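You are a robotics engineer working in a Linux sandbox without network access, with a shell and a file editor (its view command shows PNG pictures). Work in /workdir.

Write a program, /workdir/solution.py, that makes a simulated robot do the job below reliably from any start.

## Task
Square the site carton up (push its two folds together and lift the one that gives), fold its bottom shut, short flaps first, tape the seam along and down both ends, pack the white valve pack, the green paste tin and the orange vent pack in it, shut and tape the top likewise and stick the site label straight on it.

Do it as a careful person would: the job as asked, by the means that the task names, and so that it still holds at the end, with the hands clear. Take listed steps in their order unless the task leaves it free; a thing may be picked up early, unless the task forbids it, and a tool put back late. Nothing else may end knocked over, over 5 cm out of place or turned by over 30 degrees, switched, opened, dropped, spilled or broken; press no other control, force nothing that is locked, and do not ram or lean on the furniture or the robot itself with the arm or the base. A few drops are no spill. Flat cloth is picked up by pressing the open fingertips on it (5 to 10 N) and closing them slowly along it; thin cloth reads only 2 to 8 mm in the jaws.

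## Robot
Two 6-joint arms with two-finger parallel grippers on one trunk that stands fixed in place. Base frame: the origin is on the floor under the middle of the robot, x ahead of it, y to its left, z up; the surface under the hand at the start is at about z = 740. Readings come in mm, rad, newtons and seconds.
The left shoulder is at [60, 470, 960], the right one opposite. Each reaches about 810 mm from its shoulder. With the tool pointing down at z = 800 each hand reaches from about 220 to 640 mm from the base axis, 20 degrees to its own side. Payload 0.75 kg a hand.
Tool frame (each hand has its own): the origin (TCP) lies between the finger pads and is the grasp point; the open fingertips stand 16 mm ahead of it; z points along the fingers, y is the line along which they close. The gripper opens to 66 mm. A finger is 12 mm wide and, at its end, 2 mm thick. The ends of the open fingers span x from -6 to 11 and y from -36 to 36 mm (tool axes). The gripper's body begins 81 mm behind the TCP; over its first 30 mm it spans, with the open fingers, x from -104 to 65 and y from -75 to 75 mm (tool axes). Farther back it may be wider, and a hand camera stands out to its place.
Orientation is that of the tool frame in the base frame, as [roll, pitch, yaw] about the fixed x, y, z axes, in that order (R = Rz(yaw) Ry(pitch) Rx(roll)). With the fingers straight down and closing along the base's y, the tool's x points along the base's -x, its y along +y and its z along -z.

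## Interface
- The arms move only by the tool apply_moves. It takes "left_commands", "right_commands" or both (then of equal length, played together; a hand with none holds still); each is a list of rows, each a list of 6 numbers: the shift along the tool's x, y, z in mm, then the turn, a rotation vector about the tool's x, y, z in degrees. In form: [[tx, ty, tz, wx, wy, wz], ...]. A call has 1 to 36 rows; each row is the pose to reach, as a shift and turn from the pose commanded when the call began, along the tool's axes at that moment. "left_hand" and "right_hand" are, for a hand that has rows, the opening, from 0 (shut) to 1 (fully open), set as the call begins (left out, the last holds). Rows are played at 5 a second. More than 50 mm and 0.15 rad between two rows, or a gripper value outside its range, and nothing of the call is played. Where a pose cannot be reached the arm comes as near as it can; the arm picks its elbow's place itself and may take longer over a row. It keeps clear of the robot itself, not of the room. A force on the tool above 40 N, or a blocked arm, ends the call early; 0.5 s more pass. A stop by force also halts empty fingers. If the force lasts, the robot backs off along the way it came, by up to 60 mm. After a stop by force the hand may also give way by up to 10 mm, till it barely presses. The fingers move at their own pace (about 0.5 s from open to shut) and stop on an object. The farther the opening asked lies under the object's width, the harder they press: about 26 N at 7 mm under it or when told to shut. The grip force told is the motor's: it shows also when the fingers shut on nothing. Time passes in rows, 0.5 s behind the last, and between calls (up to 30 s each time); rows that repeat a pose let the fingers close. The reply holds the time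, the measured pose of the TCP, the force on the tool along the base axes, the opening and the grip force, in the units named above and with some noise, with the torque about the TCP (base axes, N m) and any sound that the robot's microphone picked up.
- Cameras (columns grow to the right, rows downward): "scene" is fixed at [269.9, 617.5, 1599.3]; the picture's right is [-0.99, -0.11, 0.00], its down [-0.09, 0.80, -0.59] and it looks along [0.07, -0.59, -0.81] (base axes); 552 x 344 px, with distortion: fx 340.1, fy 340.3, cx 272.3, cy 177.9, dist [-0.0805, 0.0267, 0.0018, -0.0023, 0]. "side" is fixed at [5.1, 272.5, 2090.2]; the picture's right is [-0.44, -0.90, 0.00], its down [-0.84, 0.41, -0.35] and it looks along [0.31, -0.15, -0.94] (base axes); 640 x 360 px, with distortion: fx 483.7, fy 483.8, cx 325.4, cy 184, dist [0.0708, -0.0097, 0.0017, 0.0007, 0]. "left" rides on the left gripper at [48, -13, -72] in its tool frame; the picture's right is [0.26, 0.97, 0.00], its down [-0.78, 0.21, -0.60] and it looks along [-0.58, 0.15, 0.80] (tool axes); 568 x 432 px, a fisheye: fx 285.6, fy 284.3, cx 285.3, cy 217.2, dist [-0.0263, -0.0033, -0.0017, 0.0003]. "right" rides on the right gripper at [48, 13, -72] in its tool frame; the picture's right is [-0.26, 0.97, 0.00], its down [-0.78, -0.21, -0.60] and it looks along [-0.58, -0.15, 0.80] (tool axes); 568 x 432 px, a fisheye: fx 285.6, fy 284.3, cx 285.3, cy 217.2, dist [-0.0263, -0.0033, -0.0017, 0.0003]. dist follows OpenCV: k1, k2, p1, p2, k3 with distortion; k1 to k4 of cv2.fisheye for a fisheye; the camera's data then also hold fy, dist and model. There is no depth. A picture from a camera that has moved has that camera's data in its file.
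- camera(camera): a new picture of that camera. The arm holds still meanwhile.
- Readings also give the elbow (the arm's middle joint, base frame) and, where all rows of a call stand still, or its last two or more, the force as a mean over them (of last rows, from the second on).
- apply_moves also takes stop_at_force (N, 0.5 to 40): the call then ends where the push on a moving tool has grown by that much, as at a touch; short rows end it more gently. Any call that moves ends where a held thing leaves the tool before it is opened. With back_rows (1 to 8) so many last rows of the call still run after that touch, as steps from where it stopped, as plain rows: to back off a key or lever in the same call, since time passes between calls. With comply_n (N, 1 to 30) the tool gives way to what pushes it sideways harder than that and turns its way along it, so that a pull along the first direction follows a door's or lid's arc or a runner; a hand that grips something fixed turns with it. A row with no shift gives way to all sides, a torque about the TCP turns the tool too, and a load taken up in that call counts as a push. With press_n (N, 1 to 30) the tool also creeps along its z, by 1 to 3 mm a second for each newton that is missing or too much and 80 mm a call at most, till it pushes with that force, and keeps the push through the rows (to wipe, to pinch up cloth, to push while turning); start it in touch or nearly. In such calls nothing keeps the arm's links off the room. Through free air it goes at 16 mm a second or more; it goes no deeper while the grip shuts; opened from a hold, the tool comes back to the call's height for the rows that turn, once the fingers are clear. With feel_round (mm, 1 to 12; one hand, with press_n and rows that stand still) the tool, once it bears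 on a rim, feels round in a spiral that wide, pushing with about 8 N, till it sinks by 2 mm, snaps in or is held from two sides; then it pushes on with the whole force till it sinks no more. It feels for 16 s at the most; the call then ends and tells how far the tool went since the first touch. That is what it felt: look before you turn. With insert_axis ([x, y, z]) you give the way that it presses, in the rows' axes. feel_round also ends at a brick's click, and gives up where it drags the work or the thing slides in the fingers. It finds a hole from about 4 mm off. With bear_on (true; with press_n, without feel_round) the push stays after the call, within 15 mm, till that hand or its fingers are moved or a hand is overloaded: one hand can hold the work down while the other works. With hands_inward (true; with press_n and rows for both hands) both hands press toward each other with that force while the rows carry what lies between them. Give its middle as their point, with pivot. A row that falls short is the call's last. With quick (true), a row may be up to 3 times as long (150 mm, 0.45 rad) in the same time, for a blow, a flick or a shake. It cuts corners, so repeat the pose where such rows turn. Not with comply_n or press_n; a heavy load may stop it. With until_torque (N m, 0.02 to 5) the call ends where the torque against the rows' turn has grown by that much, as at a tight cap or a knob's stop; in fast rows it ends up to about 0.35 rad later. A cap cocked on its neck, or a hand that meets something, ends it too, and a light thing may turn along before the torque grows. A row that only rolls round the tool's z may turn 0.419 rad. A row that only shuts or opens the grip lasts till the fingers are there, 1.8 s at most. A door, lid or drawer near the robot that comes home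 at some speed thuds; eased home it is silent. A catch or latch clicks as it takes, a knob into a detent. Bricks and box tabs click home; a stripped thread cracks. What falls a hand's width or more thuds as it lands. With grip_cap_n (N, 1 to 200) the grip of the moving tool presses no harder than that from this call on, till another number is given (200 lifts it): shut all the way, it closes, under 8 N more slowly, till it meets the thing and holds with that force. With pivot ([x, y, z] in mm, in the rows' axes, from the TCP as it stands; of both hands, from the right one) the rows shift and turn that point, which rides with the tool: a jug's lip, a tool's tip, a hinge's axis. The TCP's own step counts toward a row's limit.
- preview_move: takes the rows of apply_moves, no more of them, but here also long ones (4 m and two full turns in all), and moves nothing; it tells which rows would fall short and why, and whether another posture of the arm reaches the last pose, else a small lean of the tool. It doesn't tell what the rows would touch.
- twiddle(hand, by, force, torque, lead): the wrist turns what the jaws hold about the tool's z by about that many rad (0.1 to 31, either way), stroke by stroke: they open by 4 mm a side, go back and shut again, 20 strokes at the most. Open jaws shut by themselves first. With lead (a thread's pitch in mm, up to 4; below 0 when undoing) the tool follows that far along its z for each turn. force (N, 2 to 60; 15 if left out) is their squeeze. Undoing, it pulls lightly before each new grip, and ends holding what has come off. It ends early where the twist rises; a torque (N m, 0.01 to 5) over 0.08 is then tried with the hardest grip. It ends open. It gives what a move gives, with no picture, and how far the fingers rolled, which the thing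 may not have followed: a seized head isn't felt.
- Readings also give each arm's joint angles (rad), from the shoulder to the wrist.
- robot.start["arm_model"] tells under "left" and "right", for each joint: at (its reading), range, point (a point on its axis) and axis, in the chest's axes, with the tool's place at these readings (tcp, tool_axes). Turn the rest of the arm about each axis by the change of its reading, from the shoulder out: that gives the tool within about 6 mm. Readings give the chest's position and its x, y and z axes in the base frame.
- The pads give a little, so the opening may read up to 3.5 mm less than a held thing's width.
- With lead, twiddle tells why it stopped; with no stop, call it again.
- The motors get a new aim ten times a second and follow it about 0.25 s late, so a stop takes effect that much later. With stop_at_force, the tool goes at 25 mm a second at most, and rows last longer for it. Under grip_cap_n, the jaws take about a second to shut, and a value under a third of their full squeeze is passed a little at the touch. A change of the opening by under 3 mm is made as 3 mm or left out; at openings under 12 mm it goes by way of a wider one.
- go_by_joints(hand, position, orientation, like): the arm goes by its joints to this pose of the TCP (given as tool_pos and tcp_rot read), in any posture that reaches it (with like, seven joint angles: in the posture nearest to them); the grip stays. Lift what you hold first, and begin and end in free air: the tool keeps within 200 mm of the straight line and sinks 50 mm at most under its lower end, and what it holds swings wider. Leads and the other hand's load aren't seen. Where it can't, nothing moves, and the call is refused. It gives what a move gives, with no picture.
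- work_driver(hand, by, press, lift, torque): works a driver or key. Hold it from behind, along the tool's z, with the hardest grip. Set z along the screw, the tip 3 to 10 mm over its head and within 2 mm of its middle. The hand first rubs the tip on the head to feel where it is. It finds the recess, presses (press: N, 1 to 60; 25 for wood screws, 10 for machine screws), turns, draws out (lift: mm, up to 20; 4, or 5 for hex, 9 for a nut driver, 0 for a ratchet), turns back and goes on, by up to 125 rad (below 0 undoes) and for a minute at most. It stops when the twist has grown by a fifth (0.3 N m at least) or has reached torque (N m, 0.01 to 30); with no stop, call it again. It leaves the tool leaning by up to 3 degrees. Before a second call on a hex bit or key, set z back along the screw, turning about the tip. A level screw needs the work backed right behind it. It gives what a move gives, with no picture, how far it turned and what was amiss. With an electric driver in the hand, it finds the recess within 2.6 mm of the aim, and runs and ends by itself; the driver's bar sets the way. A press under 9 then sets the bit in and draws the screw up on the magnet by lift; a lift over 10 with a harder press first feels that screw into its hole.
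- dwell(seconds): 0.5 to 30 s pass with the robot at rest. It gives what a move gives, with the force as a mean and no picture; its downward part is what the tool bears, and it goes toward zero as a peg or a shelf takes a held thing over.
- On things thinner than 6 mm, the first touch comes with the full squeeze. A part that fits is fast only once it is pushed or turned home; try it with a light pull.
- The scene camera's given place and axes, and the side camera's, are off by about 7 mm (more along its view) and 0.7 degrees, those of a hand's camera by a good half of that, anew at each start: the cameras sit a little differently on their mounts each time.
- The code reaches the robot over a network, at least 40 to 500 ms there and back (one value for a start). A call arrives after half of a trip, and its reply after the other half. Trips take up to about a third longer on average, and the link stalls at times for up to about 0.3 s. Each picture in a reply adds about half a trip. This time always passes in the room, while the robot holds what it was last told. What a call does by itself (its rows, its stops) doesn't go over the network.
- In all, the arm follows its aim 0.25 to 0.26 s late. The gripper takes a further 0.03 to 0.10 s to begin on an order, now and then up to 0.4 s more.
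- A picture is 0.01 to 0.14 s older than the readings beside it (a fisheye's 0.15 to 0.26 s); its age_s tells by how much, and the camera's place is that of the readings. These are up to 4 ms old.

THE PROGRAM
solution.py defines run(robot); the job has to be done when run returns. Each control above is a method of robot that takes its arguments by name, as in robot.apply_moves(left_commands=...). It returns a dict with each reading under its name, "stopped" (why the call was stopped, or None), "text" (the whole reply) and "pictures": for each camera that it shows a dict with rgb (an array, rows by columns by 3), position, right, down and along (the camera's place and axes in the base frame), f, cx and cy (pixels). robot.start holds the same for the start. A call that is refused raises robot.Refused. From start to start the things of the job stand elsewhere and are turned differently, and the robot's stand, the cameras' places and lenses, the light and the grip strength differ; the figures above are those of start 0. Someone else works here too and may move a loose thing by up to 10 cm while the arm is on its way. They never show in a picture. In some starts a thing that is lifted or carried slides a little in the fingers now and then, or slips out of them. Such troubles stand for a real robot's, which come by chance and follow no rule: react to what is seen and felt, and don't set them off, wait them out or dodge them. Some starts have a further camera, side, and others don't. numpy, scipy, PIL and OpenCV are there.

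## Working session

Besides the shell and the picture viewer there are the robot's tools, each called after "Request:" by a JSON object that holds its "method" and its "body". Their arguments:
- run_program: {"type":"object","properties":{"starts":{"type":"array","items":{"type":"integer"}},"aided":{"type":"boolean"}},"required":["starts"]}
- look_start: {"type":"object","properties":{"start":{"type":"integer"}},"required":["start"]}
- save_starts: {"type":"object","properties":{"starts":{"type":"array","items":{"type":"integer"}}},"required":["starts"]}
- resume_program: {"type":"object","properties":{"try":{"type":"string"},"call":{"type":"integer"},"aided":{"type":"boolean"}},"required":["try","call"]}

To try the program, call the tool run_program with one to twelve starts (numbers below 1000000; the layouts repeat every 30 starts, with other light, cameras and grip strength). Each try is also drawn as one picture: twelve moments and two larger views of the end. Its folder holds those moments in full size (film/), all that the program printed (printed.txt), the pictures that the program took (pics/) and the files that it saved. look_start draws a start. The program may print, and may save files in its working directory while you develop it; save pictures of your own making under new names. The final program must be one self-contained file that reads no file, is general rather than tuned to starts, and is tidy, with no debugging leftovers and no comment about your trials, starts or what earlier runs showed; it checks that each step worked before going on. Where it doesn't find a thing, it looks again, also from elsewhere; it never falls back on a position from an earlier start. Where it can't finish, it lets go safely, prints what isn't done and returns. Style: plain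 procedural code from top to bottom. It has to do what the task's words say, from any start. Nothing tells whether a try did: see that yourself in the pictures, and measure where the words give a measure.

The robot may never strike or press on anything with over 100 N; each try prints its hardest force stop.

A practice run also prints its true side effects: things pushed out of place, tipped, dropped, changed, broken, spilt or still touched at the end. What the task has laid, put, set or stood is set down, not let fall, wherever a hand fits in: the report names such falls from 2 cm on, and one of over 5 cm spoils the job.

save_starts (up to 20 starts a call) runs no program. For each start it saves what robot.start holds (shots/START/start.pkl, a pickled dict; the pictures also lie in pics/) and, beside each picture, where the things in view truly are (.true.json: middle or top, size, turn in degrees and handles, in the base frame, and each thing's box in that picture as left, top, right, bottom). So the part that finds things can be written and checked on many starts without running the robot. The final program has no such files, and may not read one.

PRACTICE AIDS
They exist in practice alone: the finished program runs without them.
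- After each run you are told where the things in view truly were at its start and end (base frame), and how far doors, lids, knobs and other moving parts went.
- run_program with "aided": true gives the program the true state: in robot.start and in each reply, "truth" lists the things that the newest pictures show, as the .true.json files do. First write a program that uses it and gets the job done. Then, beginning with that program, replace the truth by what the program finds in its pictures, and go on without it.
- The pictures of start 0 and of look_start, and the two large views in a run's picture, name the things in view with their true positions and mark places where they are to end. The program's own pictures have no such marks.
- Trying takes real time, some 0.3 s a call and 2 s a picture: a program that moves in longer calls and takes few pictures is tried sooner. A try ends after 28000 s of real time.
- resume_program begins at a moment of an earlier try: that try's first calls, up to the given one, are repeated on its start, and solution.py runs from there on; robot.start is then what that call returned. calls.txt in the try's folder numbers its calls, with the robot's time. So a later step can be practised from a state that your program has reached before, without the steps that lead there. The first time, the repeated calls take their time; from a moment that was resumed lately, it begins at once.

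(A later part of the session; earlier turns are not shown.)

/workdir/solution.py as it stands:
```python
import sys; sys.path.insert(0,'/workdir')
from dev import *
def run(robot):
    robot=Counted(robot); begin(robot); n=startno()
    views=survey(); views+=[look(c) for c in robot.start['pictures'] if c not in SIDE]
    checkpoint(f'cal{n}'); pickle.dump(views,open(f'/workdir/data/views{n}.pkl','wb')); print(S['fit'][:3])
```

```bash
cd /workdir && for r in 028 034 035 038; do echo "=== $r"; cat runs/${r}_start4/solution.py; echo "--- printed"; cut -c1-220 runs/${r}_start4/printed.txt | head -50; done
```

```text
=== 028
import sys; sys.path.insert(0,'/workdir')
from plan2 import *
def run(robot):
    restore(robot,'up4'); h='right'
    for side,lean,sg,u in((2,-15,-1,-30),(0,15,1,30)):
        K,b,t=state('start'); S['room']['carton']=carton_blocks(K,b,t)
        F=lambda a,tilt,r,w: finger_on(K,side,a,tilt,r,w,lean,sg,u)
        P=F(0,0,52,3.5); travel(h,backed(P,50),grip={h:40}); follow({h:[P]},60); settle({h:P}); print('w',set_grip(h,0,4)); state('pinched',['side'])
        follow({h:[F(a,a,52,3.5) for a in np.linspace(0,53,7)]},70); state('at 53',['side']); show(h)
        if side==2: snap('scene')
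        for a,tilt,w in((57,42,11),(62,30,19),(72,15,28),(90,0,34)):
            follow({h:[F(a,tilt,52,w)]},60,grip={h:w}); state(f'at {a}',['side'])
        show(h)
        if side==2: snap('scene')
        for top in((90,115,135,150) if side==2 else (140,)):
            r=lambda a:np.interp(a,[90,150],[52,42])
            follow({h:[F(a,0,r(a),34) for a in np.linspace(90,top,4)]},50); state(f'at {top}',['side']); show(h)
            follow({h:[F(a,0,r(a),34) for a in np.linspace(top,top-62,4)]},50); state('  released',['side'])
            if side==2 and top<150: follow({h:[F(a,0,r(a),34) for a in np.linspace(top-62,90,4)]},50)
        follow({h:[shifted(tool(h),100*Z)]},80); state('clear'); snap('scene')
    S['robot'].dwell(seconds=20); state('later')
    checkpoint('sh4')
    sheet(2,552)
--- printed
start K [ 400.  -168.   866.2] yaw -34.8 tilt 0.1 bot [0.2 1.2 1.3 1.1] top [ 0.4 -6.9 12.1  1.1] wall 88.7 err 1 
w 2.6
pinched K [ 400.2 -168.1  866.3] yaw -34.7 tilt 0.2 bot [0.2 1.2 0.7 1.1] top [ 0.4 -6.8 12.1  1. ] wall 88.8 err 1 
at 53 K [ 405.9 -171.4  866.5] yaw -34.1 tilt 0.2 bot [ 0.2  1.2 49.3  1.1] top [ 0.4 -6.8 12.1  1. ] wall 89.4 err 1 
 R [ 367.5 -114.8  955.3] F [-8.8 -4.3 -0.6] w 2.6 lag [0. 0. 0.]
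at 57 K [ 410.4 -173.3  866.4] yaw -34.5 tilt 0.1 bot [ 0.2  1.2 43.5  1.1] top [ 0.4 -6.5 12.1  1. ] wall 89.3 err 1 
at 62 K [ 411.7 -173.2  866.4] yaw -34.5 tilt 0.0 bot [ 0.2  1.2 51.9  1.1] top [ 0.4 -5.7 12.1  0.6] wall 89.4 err 1 
at 72 K [ 411.8 -173.2  866.4] yaw -34.5 tilt 0.1 bot [ 0.2  1.2 68.5  1.1] top [ 0.4 -5.7 12.1  0.6] wall 89.4 err 1 
at 90 K [ 413.7 -170.9  866.4] yaw -34.5 tilt 0.0 bot [ 0.2  1.2 65.9  1.1] top [ 0.4 -3.2 12.1 -1.9] wall 89.2 err 1 
 R [ 377.3 -116.3  947.3] F [-1.2  1.9 18.9] w 34.0 lag [0. 0. 0.]
at 90 K [ 414.1 -178.3  866.3] yaw -35.3 tilt 0.3 bot [  0.2   1.2 117.7   1.1] top [ 0.4 -6.7 12.1  1.7] wall 87.1 err 2 
 R [ 383.8 -132.7  909.8] F [0.3 0.8 5.1] w 33.7 lag [0. 0. 0.]
  released K [ 404.  -161.3  866.3] yaw -30.5 tilt 0.2 bot [ 0.2  1.2 54.3  1. ] top [ 0.4 -6.7 12.1  1.2] wall 87.6 err 2 
at 115 K [ 404.  -160.4  866.4] yaw -30.7 tilt 0.3 bot [  0.2   1.2 113.9   1. ] top [ 0.4 -6.1 12.1  1.1] wall 87.4 err 2 
 R [ 374.8 -118.   911.6] F [-0.1  1.5  6.2] w 33.7 lag [0. 0. 0.]
  released K [ 403.3 -161.1  866.4] yaw -30.4 tilt 0.2 bot [ 0.2  1.2 63.6  1. ] top [ 0.4 -6.2 12.1  1.1] wall 87.6 err 2 
at 135 K [ 403.3 -161.2  866.4] yaw -30.5 tilt 0.3 bot [  0.2   1.2 127.9   1. ] top [ 0.4 -6.1 12.1  1.1] wall 87.5 err 2 
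 R [ 369.6 -115.3  900. ] F [ 1.9 -1.1  6.5] w 33.7 lag [0. 0. 0.]
  released K [ 397.6 -157.3  866.3] yaw -29.8 tilt 0.2 bot [ 0.2  1.2 82.5  1. ] top [ 0.4 -6.1 12.1  1.1] wall 87.5 err 3 
at 150 K [ 387.4 -148.8  866.4] yaw -29.0 tilt 0.2 bot [  0.2   1.2 127.8   1. ] top [ 0.4 -6.  12.1  1. ] wall 87.5 err 2 
 R [ 359.6 -107.6  893.9] F [ 2.3 -0.2  5. ] w 33.7 lag [0. 0. 0.]
  released K [ 385.1 -148.   866.3] yaw -28.6 tilt 0.2 bot [ 0.2  1.2 92.6  1. ] top [ 0.4 -6.  12.1  1. ] wall 87.4 err 3 
clear K [ 385.  -148.   866.4] yaw -28.6 tilt 0.3 bot [ 0.2  1.2 79.6  1. ] top [ 0.4 -6.  12.1  1. ] wall 87.5 err 2 
start K [ 385.  -148.   866.4] yaw -28.6 tilt 0.3 bot [ 0.2  1.2 79.6  1. ] top [ 0.4 -6.  12.1  1. ] wall 87.5 err 2 
w 2.6
pinched K [ 385.1 -147.8  866.3] yaw -28.3 tilt 0.0 bot [-0.   1.2 73.2  1. ] top [ 0.4 -6.  12.1  1. ] wall 87.7 err 3 
at 53 K [ 386.4 -149.6  866.3] yaw -26.8 tilt 0.1 bot [51.   1.1 73.2  0.6] top [ 0.4 -4.8 12.1  0.9] wall 87.7 err 2 
 R [ 450.5 -152.5  954. ] F [ 0.6 -0.2  4. ] w 2.6 lag [0. 0. 0.]
at 57 K [ 383.9 -149.2  866.4] yaw -26.5 tilt 0.1 bot [47.   1.1 73.1  0.6] top [ 0.4 -4.9 12.1  1. ] wall 88.8 err 1 
at 62 K [ 382.6 -148.   866.3] yaw -26.9 tilt 0.1 bot [56.4  0.9 73.1  0.6] top [ 0.4 -4.6 12.1  0.9] wall 87.5 err 3 
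at 72 K [ 381.6 -148.3  866.4] yaw -27.1 tilt 0.1 bot [77.2  0.6 73.1  0.6] top [ 0.4 -5.  12.1  1.3] wall 87.7 err 3 
at 90 K [ 380.7 -148.4  866.3] yaw -26.8 tilt 0.1 bot [91.4  0.6 73.1  0.6] top [ 0.4 -5.  12.1  1.4] wall 88.1 err 2 
 R [ 436.1 -146.9  931.2] F [-4.6 -4.9  2.7] w 34.0 lag [0. 0. 0.]
at 140 K [ 382.6 -149.1  868.8] yaw -27.1 tilt 1.3 bot [138.9   0.6  73.1   0.6] top [ 0.4 -4.9 12.1  1.3] wall 87.4 err 2 
 R [ 446.2 -149.6  893.7] F [-7.5 -3.4  3.5] w 33.3 lag [0. 0. 0.]
  released K [ 396.1 -156.3  866.4] yaw -29.4 tilt 0.1 bot [84.7  0.6 73.1  0.6] top [ 0.4 -5.6 12.1  1.3] wall 87.5 err 3 
clear K [ 396.1 -156.3  866.4] yaw -29.4 tilt 0.1 bot [74.1  0.6 73.1  0.6] top [ 0.4 -5.6 12.1  1.3] wall 87.5 err 3 
later K [ 396.1 -156.3  866.4] yaw -29.4 tilt 0.1 bot [74.1  0.6 73.1  0.6] top [ 0.4 -5.6 12.1  1.3] wall 87.5 err 3 
CHECKPOINT sh4 try 028_start4 call 233
=== 034
import sys; sys.path.insert(0,'/workdir')
from plan6 import *
def run(robot):
    restore(robot,'sh4'); L,R='left','right'
    K,b,t=state('start'); S['room']['carton']=carton_blocks(K,b,t)
    E=lambda a,back=0: end_pinch(K,1,a,20,-1,back=back); W=lambda h: wedge(K,h,8,2)
    travel(R,W(50),grip={R:66}); travel(L,E(0,55),grip={L:36}); follow({L:[E(0)]},60); settle({R:W(50),L:E(0)}); print(set_grip(L,0,4)); state('pinched',['side'])
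    for h in(10,-5,-15,-25):
        follow({R:[W(h)]},40); K2,b,t=state(f'wedge {h}',['side']); show(R)
        if min(b[0],b[2])>90: break
    snap('scene')
    if min(b[0],b[2])<85: sheet(2,552); return
    follow({L:[E(a) for a in(12,25,38)]},50); state('rolled 38',['side']); snap('scene')
    set_grip(R,44); state('R closed',['side']); follow({R:[W(90)]},80)
    follow({L:[E(a) for a in(50,62)]},50); K2,b,t=state('rolled 62',['side']); S['room']['carton']=carton_blocks(K2,b,t); K=K2
    sg=max((1,-1),key=lambda sg:-finger_on(K,3,0,0,58,38,0,sg)[:3,0]@K[:3,0]); u=10*(hinge(K,3)[:3,0]@K[:3,0])
    F=lambda a: finger_on(K,3,a,0,58,38,0,sg,u); P=shifted(F(0),-16*K[:3,1])
    travel(R,shifted(P,45*Z),grip={R:38}); follow({R:[P]},60)
    for A in((0,15,30),(45,55,66)):
        follow({R:[F(a) for a in A]},50); state(f'R {A[-1]}',['side'])
    snap('scene'); set_grip(L,14); follow({L:[backed(tool(L),55)]},50); state('L out',['side'])
    follow({R:[F(78),F(90)]},40); bear({R:-6*Z}); K,b,t=state('R 90',['side']); S['room']['carton']=carton_blocks(K,b,t); show(R)
    travel(L,Lhold(K,-70,45,-1,dz=25),grip={L:36}); follow({L:[Lhold(K,-70,45,-1)]},40); bear({L:-8*Z}); state('L across',['side']); show(L)
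    follow({R:[shifted(tool(R),60*Z)]},60); K,b,t=state('R off'); snap('scene'); show(L)
    checkpoint('lg4')
    sheet(2,552)
--- printed
start K [ 396.1 -156.3  866.4] yaw -29.4 tilt 0.1 bot [74.1  0.6 73.1  0.6] top [ 0.4 -5.6 12.1  1.3] wall 87.5 err 3 
2.6
pinched K [ 396.5 -153.   866.6] yaw -30.3 tilt 0.2 bot [74.   0.3 73.1  0.6] top [ 0.4 -5.6 12.1  1.3] wall 87.5 err 3 
wedge 10 K [ 396.6 -153.   866.3] yaw -30.2 tilt 0.1 bot [77.6  0.4 73.1  0.6] top [ 0.4 -5.6 12.1  1.3] wall 87.6 err 2 
 R [ 398. -149.  942.] F [1.1 1.  3. ] w 65.1 lag [0. 0. 0.]
wedge -5 K [ 397.4 -153.   866.4] yaw -29.9 tilt 0.2 bot [90.3  0.6 83.6  0.6] top [ 0.4 -5.5 12.1  1.2] wall 87.9 err 3 
 R [ 399.1 -149.2  925.4] F [0.5 3.  6.2] w 61.0 lag [0. 0. 0.]
wedge -15 K [ 396.7 -153.7  866.4] yaw -29.8 tilt 0.2 bot [100.5   0.5  93.6   0.6] top [ 0.4 -5.5 12.1  1.2] wall 88.0 err 3 
 R [ 398.8 -150.1  913.1] F [0.3 2.3 2.6] w 61.0 lag [0. 0. 0.]
rolled 38 K [ 400.7 -156.   870. ] yaw -28.8 tilt 2.6 bot [103.9  30.4  97.7   0.6] top [ 0.4 -5.5 12.1  0.7] wall 88.5 err 2 
R closed K [ 400.5 -156.1  869.7] yaw -28.7 tilt 2.5 bot [90.7 30.9 82.6  0.6] top [ 0.4 -5.6 12.1  1.1] wall 88.7 err 1 
rolled 62 K [ 402.8 -154.4  866.7] yaw -28.6 tilt 0.1 bot [88.8 60.8 86.8  0.6] top [ 0.4 -5.6 12.1  2.3] wall 88.1 err 2 
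R 30 K [ 410.8 -147.   866.4] yaw -26.0 tilt 0.1 bot [88.9 62.5 87.  18.7] top [ 0.4 -4.4 12.1 -0.2] wall 88.0 err 2 
R 66 K [ 410.9 -146.8  866.4] yaw -26.0 tilt 0.1 bot [88.8 63.6 88.6 56.6] top [ 0.4 -4.3 12.1 -0.4] wall 88.2 err 2 
L out K [ 402.5 -135.4  866.4] yaw -19.5 tilt 1.5 bot [88.  53.5 87.7 59.1] top [ 0.4 -2.1 12.1  1.8] wall 90.5 err 18 
R 90 K [ 403.2 -123.3  866.3] yaw -17.4 tilt 0.1 bot [88.9 66.7 88.6 75.2] top [ 0.4 -2.1 12.1 -4.6] wall 90.5 err 1 
 R [ 408.4 -151.1  945.1] F [-2.5 -4.9 27.8] w 36.3 lag [ 0.1  0.1 -0.2]
L across K [ 403.2 -123.5  866.3] yaw -17.3 tilt 0.1 bot [88.9 67.  88.6 75.4] top [ 0.4  2.5 12.  -4.5] wall 90.5 err 1 
 L [333.9 -97.2 955.2] F [-3.5  8.9 20.1] w 37.0 lag [-0.1 -0.1 -0.1]
R off K [ 401.7 -128.4  866.4] yaw -16.6 tilt 0.4 bot [89.7 89.3 89.7 89.8] top [ 0.4 -2.5 12.   0.3] wall 90.4 err 3 
 L [330.8 -96.3 934.9] F [-0.6  2.8 10.3] w 35.5 lag [ -3.2   0.8 -20.4]
CHECKPOINT lg4 try 034_start4 call 281
=== 035
import sys; sys.path.insert(0,'/workdir')
from plan7 import *
def run(robot):
    restore(robot,'lg4'); L,R='left','right'
    K,b,t=state('start'); S['room']['carton']=carton_blocks(K,b,t); G=gunpose()
    g=S['grasp']=grasp(45,x=-58,z=-6); T=G@g
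    travel(R,shifted(T,60*Z),grip={R:50}); follow({R:[T]},50); settle({R:T},1); print(set_grip(R,0,5))
    S['load'][R]=(4.0,at(inv(g),[15,-5,0])); follow({R:[shifted(T,80*Z)]},40); del S['room']['gun']
    S['held'][R]=moved(inv(g),GUN)
    travel(R,seam_pose(K,-20,75,30)@g,speed=120); G=slip('upright'); g=S['grasp']=inv(G)@tool(R); S['held'][R]=moved(inv(g),GUN); S['point'][R]=at(inv(g),[141,-50,0])
    K,b,t=state('ready'); checkpoint('tp4'); f=K[:3,0]
    W=lambda s,p,lift=0: seam_pose(K,s,p,lift)@g
    def rep(l):
        G=gun_true(); K2,b,t=state(l,['side']); print('    roller in K',at(inv(K2)@G,[141,-50,0]),'F',force(R))
    follow({R:[W(-70,75,15)]},50); settle({R:W(-70,75,15)}); rep('off wall')
    follow({R:[W(-70,75)]},20,push={R:0*Z}); bear({R:-4*f}); rep('on wall'); snap('scene')
    follow({R:[W(-22,72)]},25,push={R:-4*f}); rep('up'); snap('scene')
    follow({R:[W(s,70) for s in(-15,-10,-5,0,5)]},25,push={R:-6*Z}); rep('edge')
    follow({R:[W(100,62)]},30,push={R:-7*Z}); rep('top'); snap('scene'); snap('side'); snap('left'); snap('right')
    checkpoint('tq4')
    sheet(2,552)
--- printed
start K [ 401.5 -128.9  866.3] yaw -17.1 tilt 0.1 bot [89.7 89.7 89.7 90. ] top [ 0.4 -2.5 12.   0.3] wall 90.4 err 1 
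21.8
upright slip: at grip [-6.5  3.5 -4. ] rot(gun axes) [ 0.7  6.6 -0.7] roller [ 553.4 -145.6  930.2] w 21.8 F [-7.4 -4.1 -7.7] ff 23.9
ready K [ 401.5 -128.9  866.3] yaw -17.1 tilt 0.1 bot [89.8 90.  89.8 90.1] top [ 0.4 -2.5 12.   0.3] wall 90.4 err 1 
CHECKPOINT tp4 try 035_start4 call 295
off wall K [ 401.5 -128.9  866.3] yaw -17.1 tilt 0.1 bot [89.8 90.  89.8 90.1] top [ 0.4 -2.5 12.   0.3] wall 90.4 err 1 
    roller in K [141.5   1.2   5.6] F [11.4  6.6 -1.9]
on wall K [ 401.1 -128.8  866.6] yaw -17.0 tilt 0.1 bot [89.9 90.1 89.9 90.2] top [ 0.4 -2.5 12.   0.3] wall 90.3 err 1 
    roller in K [127.4  -4.1  -0.1] F [15.6  6.1 -2.4]
up K [ 400.4 -129.4  867. ] yaw -17.1 tilt 0.4 bot [90.  90.3 90.  90.3] top [ 0.4 -3.  12.   0.8] wall 90.3 err 1 
    roller in K [124.4  -0.9  45.5] F [ 3.6  0.4 -8.9]
edge K [ 401.4 -128.9  866.4] yaw -17.1 tilt 0.1 bot [90.  90.3 90.  90.3] top [ 0.4 -2.5 12.   0.3] wall 90.3 err 1 
    roller in K [115.3  -7.   60.2] F [11.4  6.1  1.6]
  [call 314 ['heard: rip, rip, rip'] ]
top K [ 401.4 -128.9  866.4] yaw -17.1 tilt 0.1 bot [90.  90.3 90.  90.3] top [ 0.4 -2.5 12.   0.3] wall 90.3 err 1 
    roller in K [16.3 -5.4 64.1] F [5.4 7.2 3.7]
CHECKPOINT tq4 try 035_start4 call 322
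=== 038
import sys; sys.path.insert(0,'/workdir')
from plan7 import *
def run(robot):
    restore(robot,'tp4'); L,R='left','right'
    K,b,t=state('start'); S['room']['carton']=carton_blocks(K,b,t); g=S['grasp']; f=K[:3,0]; O=0*Z
    def go(s,p,F,speed=25,**k): follow({R:[flexed(K,s,p,F,g,**k)]},speed,push={R:F})
    def rep(l):
        G=gun_true(); S['robot'].camera(camera='side'); K2,b,t,e=carton_pose(); print(l,'roller',at(inv(K2)@G,[141,-50,0]),'pitch %.1f'%np.degrees(np.arctan2(-G[2,0],G[2,1])),'w',opening(R),'arm',at(inv(K)@tool(R)@inv(g),[141,-50,0]),'K',(K2-K)[:3,3],'%.1f'%(yaw_of(K2)-yaw_of(K)))
    bear({L:-15*Z})
    go(-85,92,O,50,lift=15); go(-85,92,O); go(-85,92,-6*f,10); rep('far wall')
    go(-22,92,-6*f); rep('up')
    go(-10,88,-4.5*f-4.5*Z,10); go(0,85,-7*Z,10); rep('edge')
    go(100,62,-7*Z); rep('top')
    bear({L:0*Z}); follow({L:[shifted(tool(L),15*Z-20*f)]},60)
    T=K@tip_at([0,55,HEIGHT/2+4],axes([0,-sind(58),-cosd(58)],x=Z))
    travel(L,shifted(T,30*Z),grip={L:36}); follow({L:[T]},40); bear({L:-15*Z})
    go(180,50,-7*Z); go(220,32,-7*Z); rep('near edge'); checkpoint('tr4')
    go(227,30,-7*Z,dx=-6); rep('over 6')
    go(227,30,-7*Z,dx=-12); rep('over 12')
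    go(252,30,6.5*f,15); rep('near wall')
    go(312,28,6.5*f); rep('down'); snap('scene')
    go(312,28,O,10); rep('eased'); go(312,28,O,lift=25); rep('away')
    bear({L:0*Z}); follow({L:[shifted(tool(L),40*Z)]},60)
    follow({R:[shifted(tool(R),[0,-60,130])]},80)
    T=placed(419,-481,10,769)@g; travel(R,shifted(T,60*Z),speed=120); follow({R:[shifted(T,3*Z)]},40); set_grip(R,50); S['held'][R]=None; S['load'][R]=(0,Z); S['point'][R]=16*Z
    follow({R:[backed(T,80)]},80); K,b,t=state('gun back')
    travel(L,look_from(L,at(K,[-113,0,20]),K[:3,:3]@[1,-0.3,-0.6],230)); snap('left'); travel(L,PARKED)
    for way in([-0.5,0.8,-0.6],[-0.3,0.8,-0.8],[-0.25,0.9,-0.3]):
        q=look_from(R,at(K,[113,0,20]),K[:3,:3]@way,260)
        if q is not None and margin(R,[forward(R,q)])>10: travel(R,q); snap('right'); break
    snap('scene'); checkpoint('tt4')
    sheet(2,552)
--- printed
start K [ 401.5 -128.9  866.3] yaw -17.1 tilt 0.1 bot [89.8 90.  89.8 90.1] top [ 0.4 -2.5 12.   0.3] wall 90.4 err 1 
far wall roller [124.9   2.3 -10.5] pitch 90.8 w 22.6 arm [109.8   2.8  -7.1] K [-0.  0.  0.] 0.0
  [call 304 ['heard: rip, rip'] ]
up roller [122.3   3.2  54.4] pitch 90.8 w 22.9 arm [105.5   1.6  58.8] K [-0.  0.  0.] 0.0
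  [call 307 ['heard: rip'] ]
edge roller [124.   -4.5  50.8] pitch 83.2 w 21.8 arm [118.   -5.7  52.1] K [-0.1 -0.   0.1] -0.0
  [call 311 ['heard: rip, rip'] ]
  [call 312 ['heard: rip, rip, rip'] ]
top roller [30.2 -2.3 64. ] pitch 57.3 w 22.6 arm [15.6 -1.7 62.2] K [-0.1  0.1  0.1] -0.0
  [call 324 ['heard: rip, rip, rip, rip'] ]
  [call 325 ['heard: rip, rip, rip'] ]
near edge roller [-91.9  -8.5  64.2] pitch 29.3 w 22.6 arm [-108.3   -1.5   56.3] K [-2.   5.3 -0. ] -1.0
CHECKPOINT tr4 try 038_start4 call 327
over 6 roller [-105.3   -8.6   64.3] pitch 27.6 w 22.6 arm [-120.8   -1.6   55.8] K [-2.   5.3 -0. ] -1.0
over 12 roller [-136.4  -14.3   34.7] pitch 36.5 w 22.2 arm [-137.2   -0.2   49.7] K [-1.9  5.2 -0. ] -0.9
  [call 334 ['heard: rip'] ]
near wall roller [-126.2  -10.8   26.4] pitch 35.3 w 22.9 arm [-120.5   -2.    44.6] K [-1.5  4.8  0. ] -0.9
  [call 337 ['heard: rip'] ]
down roller [-126.9   -9.4  -33.4] pitch 33.8 w 22.9 arm [-120.2    1.2  -12.7] K [-1.   4.7  0.1] -0.9
eased roller [-128.6  -10.5  -35.8] pitch 34.1 w 22.9 arm [-121.7   -0.4  -15.7] K [-0.8  4.8 -0.1] -0.7
away roller [-155.8  -10.8  -34.9] pitch 34.1 w 22.9 arm [-148.3   -0.2  -14.7] K [-0.8  4.8 -0.1] -0.7
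  [call 349 ['heard: snap'] ]
  [call 356 ["right hand out of reach, approached as far as the arm can: row 4 (row 4: the arm would meet the robot's body; short by 7.0 mm and 0.0 rad)"] ]
gun back K [ 400.7 -124.2  866.2] yaw -17.8 tilt 0.2 bot [90.  90.3 90.  90.2] top [ 0.3 -1.9 12.  -0.7] wall 90.4 err 1 
CHECKPOINT tt4 try 038_start4 call 368
```

```bash
cd /workdir && for r in 013 014 025 043 048 053; do echo "=== $r"; cat runs/${r}_start4/solution.py; echo "--- printed"; cut -c1-200 runs/${r}_start4/printed.txt | head -32; done
```

```text
=== 013
import sys; sys.path.insert(0,'/workdir')
from dev import *
def run(robot):
    restore(robot,'cal4'); tip=tip_at
    RL=lambda t:axes([0,-sind(t),-cosd(t)],x=-X); RR=lambda t:axes([0,sind(t),-cosd(t)],x=-X)
    P=lambda f:{'left':-f*Y,'right':f*Y}
    x=395; ok=False
    swing({'left':inverse('left',tip([x,50,850],RL(30))),'right':inverse('right',tip([x,-348,850],RR(0)))},grip={'left':0,'right':0})
    for tl,zl,tr,zr in ((33,741,0,742),(33,741,25,748),(28,742,10,748),(33,742.5,25,750)):
        S['robot'].camera(camera='scene'); y0=tru('site carton')['centre'][1]+110
        L1=tip([x,y0+12,zl+1.5],RL(tl)); R1=tip([x,y0-382,zr],RR(tr))
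        follow({'left':[L1],'right':[R1]},80); settle({'left':L1,'right':R1},1)
        follow({'left':[tip([x,y0+2,zl],RL(tl))],'right':[tip([x,y0-372,zr],RR(tr))]},15,push=P(0)); bear(P(6))
        tips=lambda:(at(tool('left'),16*Z)-[0,y0,0],at(tool('right'),16*Z)-[0,y0-370,0])
        print('variant',tl,zl,tr,zr,*tips())
        follow({'right':[tip([x,y0-371,zr+30],RR(tr))]},25,push=P(6))
        for f in (6,12,18,24):
            if f>6 and bear(P(f)): break
            S['robot'].camera(camera='right'); print(f,*tips(),carton_truth()[:50])
            if tru('site carton left wall')['now']>6: ok=True; break
        if ok: break
        bear(P(5)); follow({'right':[tip([x,y0-371,zr],RR(tr))]},25,push=P(5)); bear(P(0))
        follow({'left':[shifted(L1,[0,8,25])],'right':[shifted(R1,[0,-5,25])]},60)
    snap('scene'); snap('left')
    def arc(a0,a1,f):
        way=[]
        for a in np.linspace(a0,a1,8)[1:]:
            way.append(tip([x,y0-220-150*cosd(a),zr+150*sind(a)-min(a/4,12)],RR(tr+min(a-12,50-tr))))
        follow({'right':way},40,push=P(f)); show('right',a1)
    if ok:
        bear(P(6))
        for a0,a1,f in((12,45,2),(45,85,1)):
            arc(a0,a1,f); snap('scene',a1); print(carton_truth())
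        follow({'right':[shifted(tool('right'),[0,-90,20])]},40); snap('scene'); print(carton_truth())
        S['robot'].dwell(seconds=15); snap('right'); print(carton_truth())
    checkpoint('sq4')
    sheet()
--- printed
variant 33 741 0 742 [400.5   2.4 742.6] [397.3  -2.  742.8]
6 [400.3   2.1 742.6] [396.   -0.3 772.8]  C[416.0, -70.0, 751.0] y-90.0 t5 rw=2 lw=2 rb=-0 
12 [400.1   2.1 742.5] [397.9   0.4 775.1]  C[417.0, -70.0, 751.0] y-90.0 t5 rw=2 lw=2 rb=-0 
18 [400.    2.  742.7] [398.4   0.7 775.1]  C[417.0, -70.0, 752.0] y-90.0 t5 rw=2 lw=2 rb=-0 
24 [400.2   1.5 742.7] [398.7   1.4 775.5]  C[417.0, -69.0, 752.0] y-90.0 t5 rw=2 lw=2 rb=-0 
variant 33 741 25 748 [394.8   1.2 742.2] [395.9   1.8 747.7]
6 [394.    0.3 742.5] [395.6   2.  778.3]  C[415.0, -45.0, 751.0] y-88.0 t5 lw=2 rw=2 rb=0 l
12 [394.3   0.3 742.4] [396.1   2.5 779.7]  C[415.0, -45.0, 751.0] y-88.0 t5 lw=2 rw=2 rb=0 l
18 [394.2  -0.1 742.4] [393.    5.  780.1]  C[414.0, -46.0, 742.0] y-88.0 t0 lw=14 rw=14 rb=0
45 R [ 397.7 -283.2  852.8] F [ 1.3 -4.1 -4.6] w 0.0 lag [ 2.7 -4.9 -0.3]
 C[417.0, -44.0, 742.0] y-88.0 t0 lw=41 rw=41 lb=-0 rb=0 lt=-0 kw=139 kb=0 rt=0 fb=0 ft=1
85 R [ 404.2 -194.1  902.1] F [-5.5 -9.8  8.7] w 0.0 lag [ 9.2 -8.8  6.4]
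 C[421.0, -45.0, 743.0] y-86.0 t1 lw=82 rw=82 lb=-0 rb=0 lt=-0 kw=98 rt=0 kb=0 fb=0 ft=1
 C[415.0, -55.0, 742.0] y-86.0 t0 lw=29 lb=-0 lt=-0 fb=1 kw=151 rw=29 kb=0 ft=1 rb=0 kt=-0
 C[415.0, -55.0, 742.0] y-86.0 t0 lw=29 lb=-0 lt=-0 fb=1 kw=151 rw=29 kb=0 ft=1 rb=0 kt=-0
CHECKPOINT sq4 try 013_start4 call 94
=== 014
import sys; sys.path.insert(0,'/workdir')
from dev import *
def run(robot):
    restore(robot,'sq4'); tip=tip_at
    def C():
        t=tru('site carton'); return placed(*t['centre'][:2],t['yaw'])
    def ang():
        S['robot'].camera(camera='scene'); print('   ',carton_truth()[:90]); return tru('site carton left wall')['now']
    def V(Cn,th,w=24,back=0,tilt=None):
        u=Cn[:3,0]; corner=at(Cn,[110+150*cosd(th),0,3.5+150*sind(th)])
        b=-u*cosd(th/2)-Z*sind(th/2)
        corner=corner-b*3.5/sind(th/2)*0.8
        t=min(90-th/2,60) if tilt is None else tilt
        return tip(corner+b*((w/2)/np.tan(np.radians(th/2))-back),axes(-u*sind(t)-Z*cosd(t),x=-Cn[:3,1])),b
    Cn=C(); th=29
    T,b=V(Cn,th,back=70); follow({'right':[T]},80,grip={'right':24})
    T,b=V(Cn,th,back=22); follow({'right':[T]},40); show('right'); snap('scene')
    Cn=shifted(Cn,[0,8,0])
    follow({'right':[V(Cn,a,back=max(0,(60-a)*0.6))[0] for a in np.linspace(35,80,8)]},40,push={'right':3*V(Cn,80)[1]}); show('right'); ang(); snap('scene')
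    bear({'right':-5*Z+1*Y})
    follow({'left':[shifted(tool('left'),[0,15,10]),shifted(tool('left'),[-60,90,190])]},80); ang(); Cn=C()
    for top in (110,140,168):
        a0=tru('site carton left wall')['now']
        follow({'right':[V(Cn,a)[0] for a in np.linspace(a0,top,8)[1:]]},40,push={'right':-4*Z}); show('right',top); a=ang(); snap('scene',top)
        back=max(top-65,72)
        follow({'right':[V(Cn,a)[0] for a in np.linspace(top,back,8)[1:]]},40,push={'right':-3*Z}); show('right',back); a=ang(); Cn=C()
    follow({'right':[shifted(tool('right'),[0,-80,60])]},40); ang(); snap('scene')
    S['robot'].dwell(seconds=15); ang()
    checkpoint('ov4')
    sheet()
--- printed
 R [ 431.8 -296.8  821.3] F [ 2.9 -0.4  2.7] w 24.1 lag [0. 0. 0.]
 R [ 428.9 -191.7  896.1] F [-0.5 -5.8 -0.3] w 24.4 lag [ 4.1 -4.3  1. ]
     C[420.0, -52.0, 743.0] y-86.0 t0 lw=82 rw=82 lb=-0 rt=0 kw=98 rb=0 lt=-0 fb=1 kt=-0 kb=0
     C[409.0, -30.0, 756.0] y-85.0 t6 rw=80 kw=100 rt=0 rb=0 kt=-0 lb=-0 kb=0 lw=80 lt=3 ft=1
110 R [416.9 -95.1 892.7] F [-6.7 -6.2  3.4] w 25.2 lag [ 2.2 -0.3 -0.8]
     C[413.0, -36.0, 757.0] y-89.0 t8 rw=121 lb=0 rt=0 kw=59 rb=0 lw=121 kt=-1 kb=0 ft=1 fb=1
72 R [ 423.2 -186.3  895.2] F [-0.3 -1.  13.4] w 25.9 lag [0.3 2.8 6.6]
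     C[411.0, -36.0, 755.0] y-90.0 t6 rw=84 rt=0 kw=96 rb=0 lb=0 kt=-1 kb=0 lw=84 ft=2 lt=1
  [call 109 stopped: stopped in row 29 (right hand): the force on the tool passed its limit at 40 N (the readings are fro ]
140 R [420.3 -53.3 875.4] F [4.5 2.4 4.7] w 24.4 lag [0. 0. 0.]
     C[414.0, -33.0, 753.0] y-91.0 t6 rw=135 kw=45 rt=0 kb=0 lb=1 rb=0 kt=-20 ft=1 lw=135 fb=1
75 R [ 411.2 -186.6  896.8] F [0.7 1.6 3.5] w 24.4 lag [0.2 2.2 5.4]
     C[407.0, -40.0, 742.0] y-91.0 t0 rw=86 rt=0 rb=0 kw=94 lb=1 kt=-7 kb=0 lw=86 ft=1 lt=11
  [call 115 stopped: stopped in row 11 (right hand): the force on the tool passed its limit at 40 N (the readings are fro ]
168 R [424.3 -55.4 872.8] F [5.8 4.5 5. ] w 24.8 lag [0. 0. 0.]
     C[408.0, -46.0, 746.0] y-90.0 t2 rw=135 kw=45 rt=0 kt=-20 kb=0 rb=0 lb=1 ft=1 lw=135 fb=1
  [call 118 stopped: stopped in row 8 (right hand): the force on the tool passed its limit at 40 N (the readings are from ]
103 R [438.2 -46.7 874.8] F [2.7 0.6 4.4] w 24.4 lag [0. 0. 0.]
     C[401.0, -41.0, 748.0] y-92.0 t3 rw=135 rt=0 kw=45 kt=-19 kb=0 lb=1 ft=1 rb=0 lw=135 lt=2
     C[407.0, -35.0, 742.0] y-89.0 t0 kw=89 kt=-7 rw=91 rt=0 lb=1 kb=0 lw=91 rb=0 lt=12 ft=1
     C[407.0, -35.0, 742.0] y-89.0 t0 kw=89 kt=-7 rw=91 rt=0 lb=1 kb=0 lw=91 rb=0 lt=12 ft=1
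CHECKPOINT ov4 try 014_start4 call 124
=== 025
import sys; sys.path.insert(0,'/workdir')
from plan1 import *
def run(robot):
    restore(robot,'ov4'); true_room(S['robot'].truth); hand='right'
    K,b,t=state('start'); S['room']['carton']=carton_blocks(K,b,t)
    r=plan_up(K,placed(390,-165,-35,BENCH+STILTS)); entry,carry=r[5:]
    travel(hand,entry[0],grip={hand:36}); settle({hand:entry[0]}); follow({hand:entry[1:]},50); settle({hand:entry[-1]}); snap('right')
    print(set_grip(hand,0,4)); state('pinched')
    for k,W in enumerate(carry[1:-1]):
        follow({hand:[W]},90 if k<5 else 25)
        if k in (0,2,4,5): state(k); snap('scene'); show('right')
    set_grip(hand,30); follow({hand:[carry[-1]]},60)
    K,b,t=state('standing'); snap('scene')
    checkpoint('up4')
    sheet(3,500)
--- printed
start K [406.8 -33.6 818.7] yaw -89.4 tilt 90.0 bot [0.2 0.1 1.3 1.1] top [ 0.4 -7.4 12.   1.1] wall 91.2 err 2 
2.6
pinched K [411.6 -34.4 818.4] yaw -91.1 tilt 90.0 bot [0.2 0.3 1.3 1.1] top [ 0.4 -7.4 12.   1.1] wall 89.9 err 1 
0 K [412.9 -37.7 838.1] yaw -91.7 tilt 89.9 bot [0.2 0.3 1.3 1.1] top [ 0.4 -7.4 12.   1.1] wall 89.2 err 1 
 R [354.  -33.1 914.8] F [ 0.5  9.1 -7.6] w 2.6 lag [0. 0. 0.]
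2 K [405.9 -94.3 900.4] yaw -65.5 tilt 48.9 bot [0.2 0.3 1.3 1.1] top [ 0.4 -7.4 12.   1.1] wall 86.6 err 3 
 R [402.8 -74.2 992.6] F [ 0.1  2.4 -3.4] w 3.0 lag [0. 0. 0.]
4 K [ 397.6 -169.5  878.6] yaw -34.0 tilt 2.4 bot [0.2 1.4 1.3 1.1] top [ 0.4 -7.4 12.1  1.1] wall 88.7 err 1 
 R [ 431.3 -104.3  933. ] F [ -8.3 -10.3  -4.2] w 2.6 lag [0. 0. 0.]
5 K [ 399.9 -164.2  869.1] yaw -33.7 tilt 1.7 bot [0.2 2.1 1.3 1.1] top [ 0.4 -6.3 12.1  1.1] wall 88.1 err 2 
 R [ 433.9 -100.1  924.5] F [ 6.7  6.5 11.9] w 2.6 lag [0. 0. 0.]
standing K [ 400.1 -167.9  866.2] yaw -34.7 tilt 0.1 bot [0.2 1.2 1.3 1.1] top [ 0.4 -6.9 12.1  1.1] wall 88.7 err 1 
CHECKPOINT up4 try 025_start4 call 162
=== 043
import sys; sys.path.insert(0,'/workdir')
from plan8 import *
def run(robot):
    restore(robot,'vz4'); L,R='left','right'
    K,b,t=state('start')
    P=lambda K,lift=5:{R:[on_edge(K,1,15,1,44,lift)],L:[on_edge(K,-1,10,-1,44,lift,skew=18)]}
    sq=lambda K,F=8: {R:-F*K[:3,:3]@DIAG,L:F*K[:3,:3]@DIAG}
    follow(P(K),30,push=sq(K,0)); bear(sq(K),5); K1=placed(400,-140,-38,867)
    for W in(shifted(K,20*Z),shifted(K1,20*Z),K1): follow(P(W),50,push=sq(W))
    bear(sq(K1,0)); follow(P(K1,55),50); K,b,t=state('turned'); true_room(S['robot'].truth); S['room']['leaflet']=[block(placed(830,-190,-90,872),[420,193,265])]; S['room']['carton']=carton_blocks(K,b,t)
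    Ks=flip_way(K,1,-10); P={h:flip_hand(h,Ks) for h in(R,L)}; print(P[R][:4],P[L][:4]); P={h:P[h][4] for h in P}
    for h in P: travel(h,P[h][0],grip={h:44})
    follow({h:[P[h][1]] for h in P},40,push=sq(K,0)); bear(sq(K),5); state('squeezed')
    for k in range(1,9):
        follow({h:[P[h][k+1]] for h in P},90 if k<8 else 30,push=sq(Ks[k]))
        if k in(2,4,6,7,8):
            S['robot'].camera(camera='side'); snap('scene') if k in(4,7) else S['robot'].camera(camera='scene'); print(k,'off',gap(Ks[k],carton_pose()[0]))
    bear(sq(Ks[-1],0),5); follow({h:[P[h][-1]] for h in P},50); K,b,t=state('down'); S['room']['carton']=carton_blocks(K,b,t); travel(L,PARKED); checkpoint('fl4')
    K=K@pose(0*Z,turn(180*X)); K1=placed(400,-130,-40,BENCH+HEIGHT/2)
    if abs(wrap(yaw_of(K)+40))>90: K1=K1@pose(0*Z,turn(180*Z))
    r=plan_shift(K,K1); print(r[:4]); P=r[4]
    travel(R,P[0],grip={R:36}); follow({R:P[1:2]},50); print('w',set_grip(R,0,4))
    follow({R:P[2:-1]},70); state('shifted'); set_grip(R,30); follow({R:P[-1:]},80); state('free'); snap('scene'); snap('right')
    checkpoint('fm4'); sheet(2,480)
--- printed
start K [ 405.2 -133.3  866.4] yaw -13.6 tilt 0.1 bot [90.  90.3 90.  90.2] top [ 0.3 -2.9 12.   0. ] wall 90.4 err 1 
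  [call 381 stopped: stopped in row 4 (right hand): the held thing left the tool; the commanded pose is now the measured  ]
turned K [ 402.2 -143.7  866.4] yaw -34.4 tilt 0.0 bot [89.9 90.3 89.9 90.2] top [ 0.3 -3.6 12.   0. ] wall 90.3 err 1 
(np.float64(23.67433227394713), 35, -1, 0) (np.float64(23.861150610385966), 35, -1, 0)
squeezed K [ 404.9 -141.4  866.4] yaw -33.3 tilt 0.1 bot [89.9 90.2 89.9 90.2] top [ 0.3 -3.5 12.  -0. ] wall 90.3 err 1 
2 off [ 0.1  3.  -1.1 -1.6  0.2  2. ]
  [call 398 stopped: stopped in row 16 (left hand): the held thing left the tool; the commanded pose is now the measured  ]
4 off [ 0.1  2.3  3.  -0.1 -1.4  1.3]
6 off [ 5.   4.4  6.   0.5 -6.7  1.1]
7 off [ 7.3  3.7  7.5  1.2 -6.7  1. ]
8 off [ 7.   3.6  8.8  1.9 -3.5  0.3]
down K [ 408.  -141.7  792.4] yaw -112.6 tilt 179.9 bot [89.9 90.2 89.9 90.1] top [ 0.3 -3.5 12.  -0. ] wall 90.1 err 1 
CHECKPOINT fl4 try 043_start4 call 417
(np.float64(88.73764124098918), 3, 0, -1)
w 2.6
shifted K [ 407.3 -130.7  792.7] yaw -40.1 tilt 179.8 bot [89.8 90.1 89.8 90.1] top [ 0.3 -4.6 12.  -0. ] wall 90.1 err 1 
free K [ 407.2 -130.5  792.5] yaw -39.9 tilt 179.9 bot [89.8 90.1 89.8 90.1] top [ 0.3 -4.6 12.  -0. ] wall 90.1 err 1 
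CHECKPOINT fm4 try 043_start4 call 431
=== 048
import sys; sys.path.insert(0,'/workdir')
from plan9 import *
L,R='left','right'
def upright():
    K,b,t=state('')
    K=K@pose(0*Z,turn(180*X)); t=[t[0],t[3],t[2],t[1]]
    if abs(wrap(yaw_of(K)+70))>90: K=K@pose(0*Z,turn(180*Z)); t=t[2:]+t[:2]
    S['room']['carton']=carton_blocks(K,t,[90]*4); return K,t
def shift(K,K1,up=True):
    r=plan_shift(K,K1); print(r[:4]); P=r[4]
    travel(R,P[0],grip={R:36}); follow({R:P[1:2]},50); print('w',set_grip(R,0,4,grip_cap_n=200))
    follow({R:P[2:-1] if up else [shifted(p,-13*Z) for p in P[2:-2]]+[P[-2]]},70); set_grip(R,30); follow({R:P[-1:]},80); return upright()
def take(hand,n,T):
    travel(hand,backed(T,60),grip={hand:66}); settle({hand:backed(T,60)}); snap(hand,n); follow({hand:[T]},50); settle({hand:T},1)
    print(n,'w',set_grip(hand,0,8,grip_cap_n=10),S['reply'][hand+'_finger_force']); G=tpose(n); g=inv(G)@tool(hand); del S['room'][n]
    S['held'][hand]=moved(inv(g),lattice([-25,0,25],[0],[0],24))
    follow({hand:[shifted(T,30*Z)]},50); S['robot'].camera(camera=hand); print('  lifted',tru(NAMES[n]),'expected',(tool(hand)@inv(g))[:3,3]); return g
def run(robot):
    restore(robot,'pk4'); K,t=upright()
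    for n,e in(('valve',-1),('tin',1),('vent',0)):
        S['robot'].camera(camera='scene'); G=tpose(n); c=38*(sind(t[2])-sind(t[0]))
        a=max((margin(L,[backed(G@pack_grip(n,a),60),G@pack_grip(n,a)],[n],66),a) for a in(range(0,360,30) if n=='tin' else(0,180)))[1]
        g=take(L,n,G@pack_grip(n,a)); A=pose(0*Z,turn(a*Z)); g1=inv(A)@g; print('  g',g1[:3,3],pack_grip(n)[:3,3])
        B=lambda x,dz,ky=30,tilt=0:stowed(K,n,x,ky-g1[0,3],dz,tilt)@g1
        def rep(l):
            K2,_=upright(); print('  ',l,'tool',at(inv(K2),tool(L)[:3,3]),'item',at(inv(K2),tpose(n)[:3,3]),'err',at(inv(K2),tpose(n)[:3,3])-at(inv(K2)@tool(L),inv(g)[:3,3]),tru(NAMES[n])['tilt'],force(L))
        travel(L,B(c,185,18),speed=150); settle({L:B(c,185,18)}); rep('above')
        follow({L:[B(c,110,20),B(c,48)]},60); settle({L:B(c,48)}); rep('in')
        follow({L:[B(16*e,30,30,22*e),B(16*e,5,30,22*e)]},40); rep('down')
        set_grip(L,66); S['held'][L]=None
        follow({L:[B(16*e,35,30,22*e),B(c,60),B(c,185)]},60); K,t=upright(); snap(L); print('  all',[np.r_[at(inv(K),tpose(m)[:3,3]),yaw_of(inv(K)@tpose(m))] for m in GOODS])
    travel(L,PARKED); checkpoint('pl4')
    K,t=shift(K,placed(407,-130,-40,BENCH+HEIGHT/2),False); snap(R)
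    checkpoint('pm4'); del SHOTS[0:6:2]; sheet(4,400)
--- printed
 K [390.2  -3.9 792.6] yaw -114.1 tilt 179.9 bot [89.8 90.1 89.8 90.1] top [ 0.3 -2.  12.  -0. ] wall 90.1 err 1 
valve w 47.4 8.9
  lifted {'name': 'white valve pack', 'centre': [557.0, 272.0, 785.0], 'size': [95.0, 48.0, 38.0], 'yaw': -89.0, 'tilt': 1, 'foot_top_z': [766.0, 804.0], 'call': 457} expected [557.4 272.3 784.8]
  g [17.  -1.  16.6] [17.2  0.  18.5]
 K [390.2  -3.9 792.5] yaw -114.1 tilt 179.9 bot [89.8 90.1 89.8 90.1] top [ 0.3 -2.  12.  -0. ] wall 90.1 err 1 
   above tool [  7.8  17.7 174.8] item [  4.6   9.3 156.5] err [-2.2  8.7 -1.7] 1 [ 4.6 -5.2 -3.3]
 K [390.2  -3.9 792.6] yaw -114.1 tilt 179.9 bot [89.8 90.1 89.8 90.1] top [ 0.3 -2.  12.  -0. ] wall 90.1 err 1 
   in tool [ 9.8 30.2 39.7] item [ 5.1 20.7 21.5] err [-3.7  7.4 -1.6] 0 [-2.3  3.7 -0.5]
 K [390.3  -4.  792.6] yaw -114.2 tilt 179.8 bot [89.8 90.1 89.8 90.1] top [ 0.3 -2.  11.9  0.1] wall 90.1 err 1 
   down tool [-43.5  33.3  13.8] item [-54.4  23.6  -3.6] err [-4.4  6.9 -1.7] 21 [-4.1  6.9  8.5]
  [call 473 ["left hand out of reach, approached as far as the arm can: row 1 (row 1: the arm can't take that pose from this posture; short by 0.0 mm and 0.052 rad)"] ]
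 K [389.3  -6.  792.6] yaw -114.2 tilt 179.9 bot [89.8 90.1 89.8 90.1] top [ 0.3 -2.  11.3  1.5] wall 90.1 err 1 
  all [array([-62.9,  23. , -26.6,  92.2]), array([-373.9,  -82.6,  -34.8,  169.2]), array([-252.4,  -99.3,  -36.8,  -48.8])]
tin w 51.4 8.7
  lifted {'name': 'green paste tin', 'centre': [462.0, 372.0, 785.0], 'size': [53.0, 53.0, 36.0], 'yaw': 53.0, 'tilt': 0, 'foot_top_z': [767.0, 803.0], 'call': 489} expected [461.8 371.7 784.4]
  g [-2.1  2.8 16.4] [-2.8  0.  17.5]
 K [389.3  -6.  792.6] yaw -114.2 tilt 179.9 bot [89.8 90.1 89.8 90.1] top [ 0.3 -2.  11.3  1.5] wall 90.1 err 1 
   above tool [  3.7  18.6 173.5] item [  0.7  25.1 155.5] err [-5.8  4.4 -1.7] 0 [  5.3 -10.2   1.1]
 K [389.2  -6.  792.6] yaw -114.2 tilt 180.0 bot [89.8 90.1 89.8 90.1] top [ 0.3 -2.  11.3  1.5] wall 90.1 err 1 
   in tool [ 3.3 28.9 34.1] item [-1.1 36.5 16.4] err [-7.2  5.6 -1.3] 0 [ 1.6 -1.9 -5.8]
 K [389.3  -6.1 792.6] yaw -114.2 tilt 179.9 bot [89.8 90.1 89.8 90.1] top [ 0.3 -2.  11.3  0.3] wall 90.1 err 1 
   down tool [45.5 34.6 15.5] item [47.5 43.  -1.5] err [-6.8  5.9 -3. ] 22 [-0.5 -0.3  6.1]
 K [389.3  -6.  792.6] yaw -114.2 tilt 180.0 bot [89.8 90.1 89.8 90.1] top [ 0.3 -2.  11.3  0.5] wall 90.1 err 1 
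  all [array([-62.9,  23. , -26.6,  92.2]), array([ 48.5,  43.4, -27.5, -91.8]), array([-252.4,  -99.3,  -36.7,  -48.8])]
vent w 41.4 9.0
  lifted {'name': 'orange vent pack', 'centre': [401.0, 267.0, 784.0], 'size': [60.0, 42.0, 32.0], 'yaw': -162.0, 'tilt': 0, 'foot_top_z': [768.0, 800.0], 'call': 524} expected [401.2 266.5 783.7]
  g [ 2.9 -2.4 17.2] [ 3.2  0.  15.5]
 K [389.3  -6.  792.5] yaw -114.2 tilt 180.0 bot [89.8 90.1 89.8 90.1] top [ 0.3 -2.  11.3  0.5] wall 90.1 err 1 
   above tool [  8.9  17.9 175. ] item [  6.2  15.6 156.5] err [-0.4  0.6 -1.2] 0 [-6.1  8.7 -1.6]
 K [389.3  -6.  792.6] yaw -114.2 tilt 180.0 bot [89.8 90.1 89.8 90.1] top [ 0.3 -2.  11.3  0.5] wall 90.1 err 1 
   in tool [10.5 29.9 36.6] item [ 6.2 27.7 18.5] err [-2.   0.7 -0.9] 0 [-6.6 10.6  0.7]
 K [389.3  -6.1 792.4] yaw -114.2 tilt 179.9 bot [89.8 90.1 89.8 90.1] top [ 0.3 -2.  11.3  0.2] wall 90.1 err 1 
=== 053
import sys; sys.path.insert(0,'/workdir')
from plan10 import *
def run(robot):
    restore(robot,'lc4'); L,R='left','right'
    K,b,t=state('start'); S['room']['carton']=carton_blocks(K,b,t)
    def rep(l,cam='scene',pic=True):
        snap(cam,l) if pic else S['robot'].camera(camera=cam)
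        t=tru('site label'); print(l,at(inv(K),t['centre']),'yaw',wrap(t['yaw']+90-yaw_of(K)),'tilt',t['tilt'],t['foot_top_z'],[k for k in t if k not in('name','box','centre','size','yaw','tilt','foot_top_z','call')],'tip',at(inv(K)@tool(L),16*Z),'w',opening(L))
    rep('start',pic=False)
    P0=tool(L); x0=at(inv(K)@P0,16*Z)[0]
    W=lambda x,h,tl=22: K@pose([x+42,33,HEIGHT/2+h])@label_grip(tl,-1,15)
    for dx,h in((0,50),(-8,35),(-14,18),(-16,6)):
        follow({L:[W(x0+dx,h)]},25); rep(f'h{h}',pic=h==6)
    c=at(inv(K),tru('site label')['centre'])
    Q=lambda x,h,y=0:K@tip_at([c[0]+x,c[1]+y,HEIGHT/2+h],axes([0,0.2,-1],x=-Y))
    print(why(R,[Q(25,30),Q(25,0)],width=0))
    travel(R,Q(25,30),grip={R:0}); follow({R:[Q(25,1)]},30,push={R:0*Z}); bear({R:-6*Z}); rep('pressed',R)
    set_grip(L,7); rep('opened',L); follow({L:[W(x0-16-30,6)]},20); rep('out 30',L); follow({L:[W(x0-16-60,30)]},40); rep('out 60'); checkpoint('ld4')
    follow({R:[Q(-50,1)]},30,push={R:-6*Z}); rep('wiped',R); bear({R:0*Z}); follow({R:[Q(-50,70)]},50); rep('up',R); rep('end')
    sheet(4,400)
--- printed
start K [ 400.1 -132.8  866.4] yaw -19.5 tilt 0.1 bot [90.  90.3 90.  90.2] top [ 0.3 -2.  12.   0.1] wall 90.4 err 1 
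start [-9.8 48.4 85.5] yaw 3.544387632990862 tilt 36 [921.0, 983.0] [] tip [-45.6  39.7 112.3] w 0.4
h50 [-7.1 40.8 80.5] yaw 1.544387632990862 tilt 33 [919.0, 975.0] [] tip [-45.   33.2 105. ] w 0.0
h35 [-10.2  40.8  70.5] yaw 1.544387632990862 tilt 20 [919.0, 956.0] [] tip [-52.7  33.1  85.9] w 0.0
h18 [-16.2  39.7  63.6] yaw 1.544387632990862 tilt 9 [919.0, 941.0] [] tip [-60.1  32.5  71.1] w 0.0
h6 [-17.5  40.3  59.6] yaw 1.544387632990862 tilt 0 [919.0, 933.0] [] tip [-61.4  32.6  63. ] w 0.0
carton:30 carton:0
pressed [-17.5  40.3  59.6] yaw 1.544387632990862 tilt 0 [918.0, 933.0] [] tip [-61.2  32.6  62.8] w 0.0
opened [-17.9  41.2  57.6] yaw 1.544387632990862 tilt 0 [918.0, 930.0] [] tip [-61.1  33.2  63.1] w 6.3
out 30 [-18.8  40.9  53.6] yaw 1.544387632990862 tilt 0 [918.0, 921.0] [] tip [-86.2  38.3  59.8] w 5.5
out 60 [-18.8  40.9  53.6] yaw 1.544387632990862 tilt 0 [918.0, 921.0] [] tip [-126.8   29.    74.1] w 6.3
CHECKPOINT ld4 try 053_start4 call 421
wiped [-84.2  36.8  53.6] yaw 3.544387632990862 tilt 0 [918.0, 921.0] [] tip [-126.8   29.1   74.2] w 6.3
up [-85.1  36.5  53.6] yaw 3.544387632990862 tilt 0 [918.0, 921.0] [] tip [-126.9   29.1   74.2] w 6.3
end [-85.1  36.5  53.6] yaw 3.544387632990862 tilt 0 [918.0, 921.0] [] tip [-126.9   29.1   74.2] w 6.3
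```

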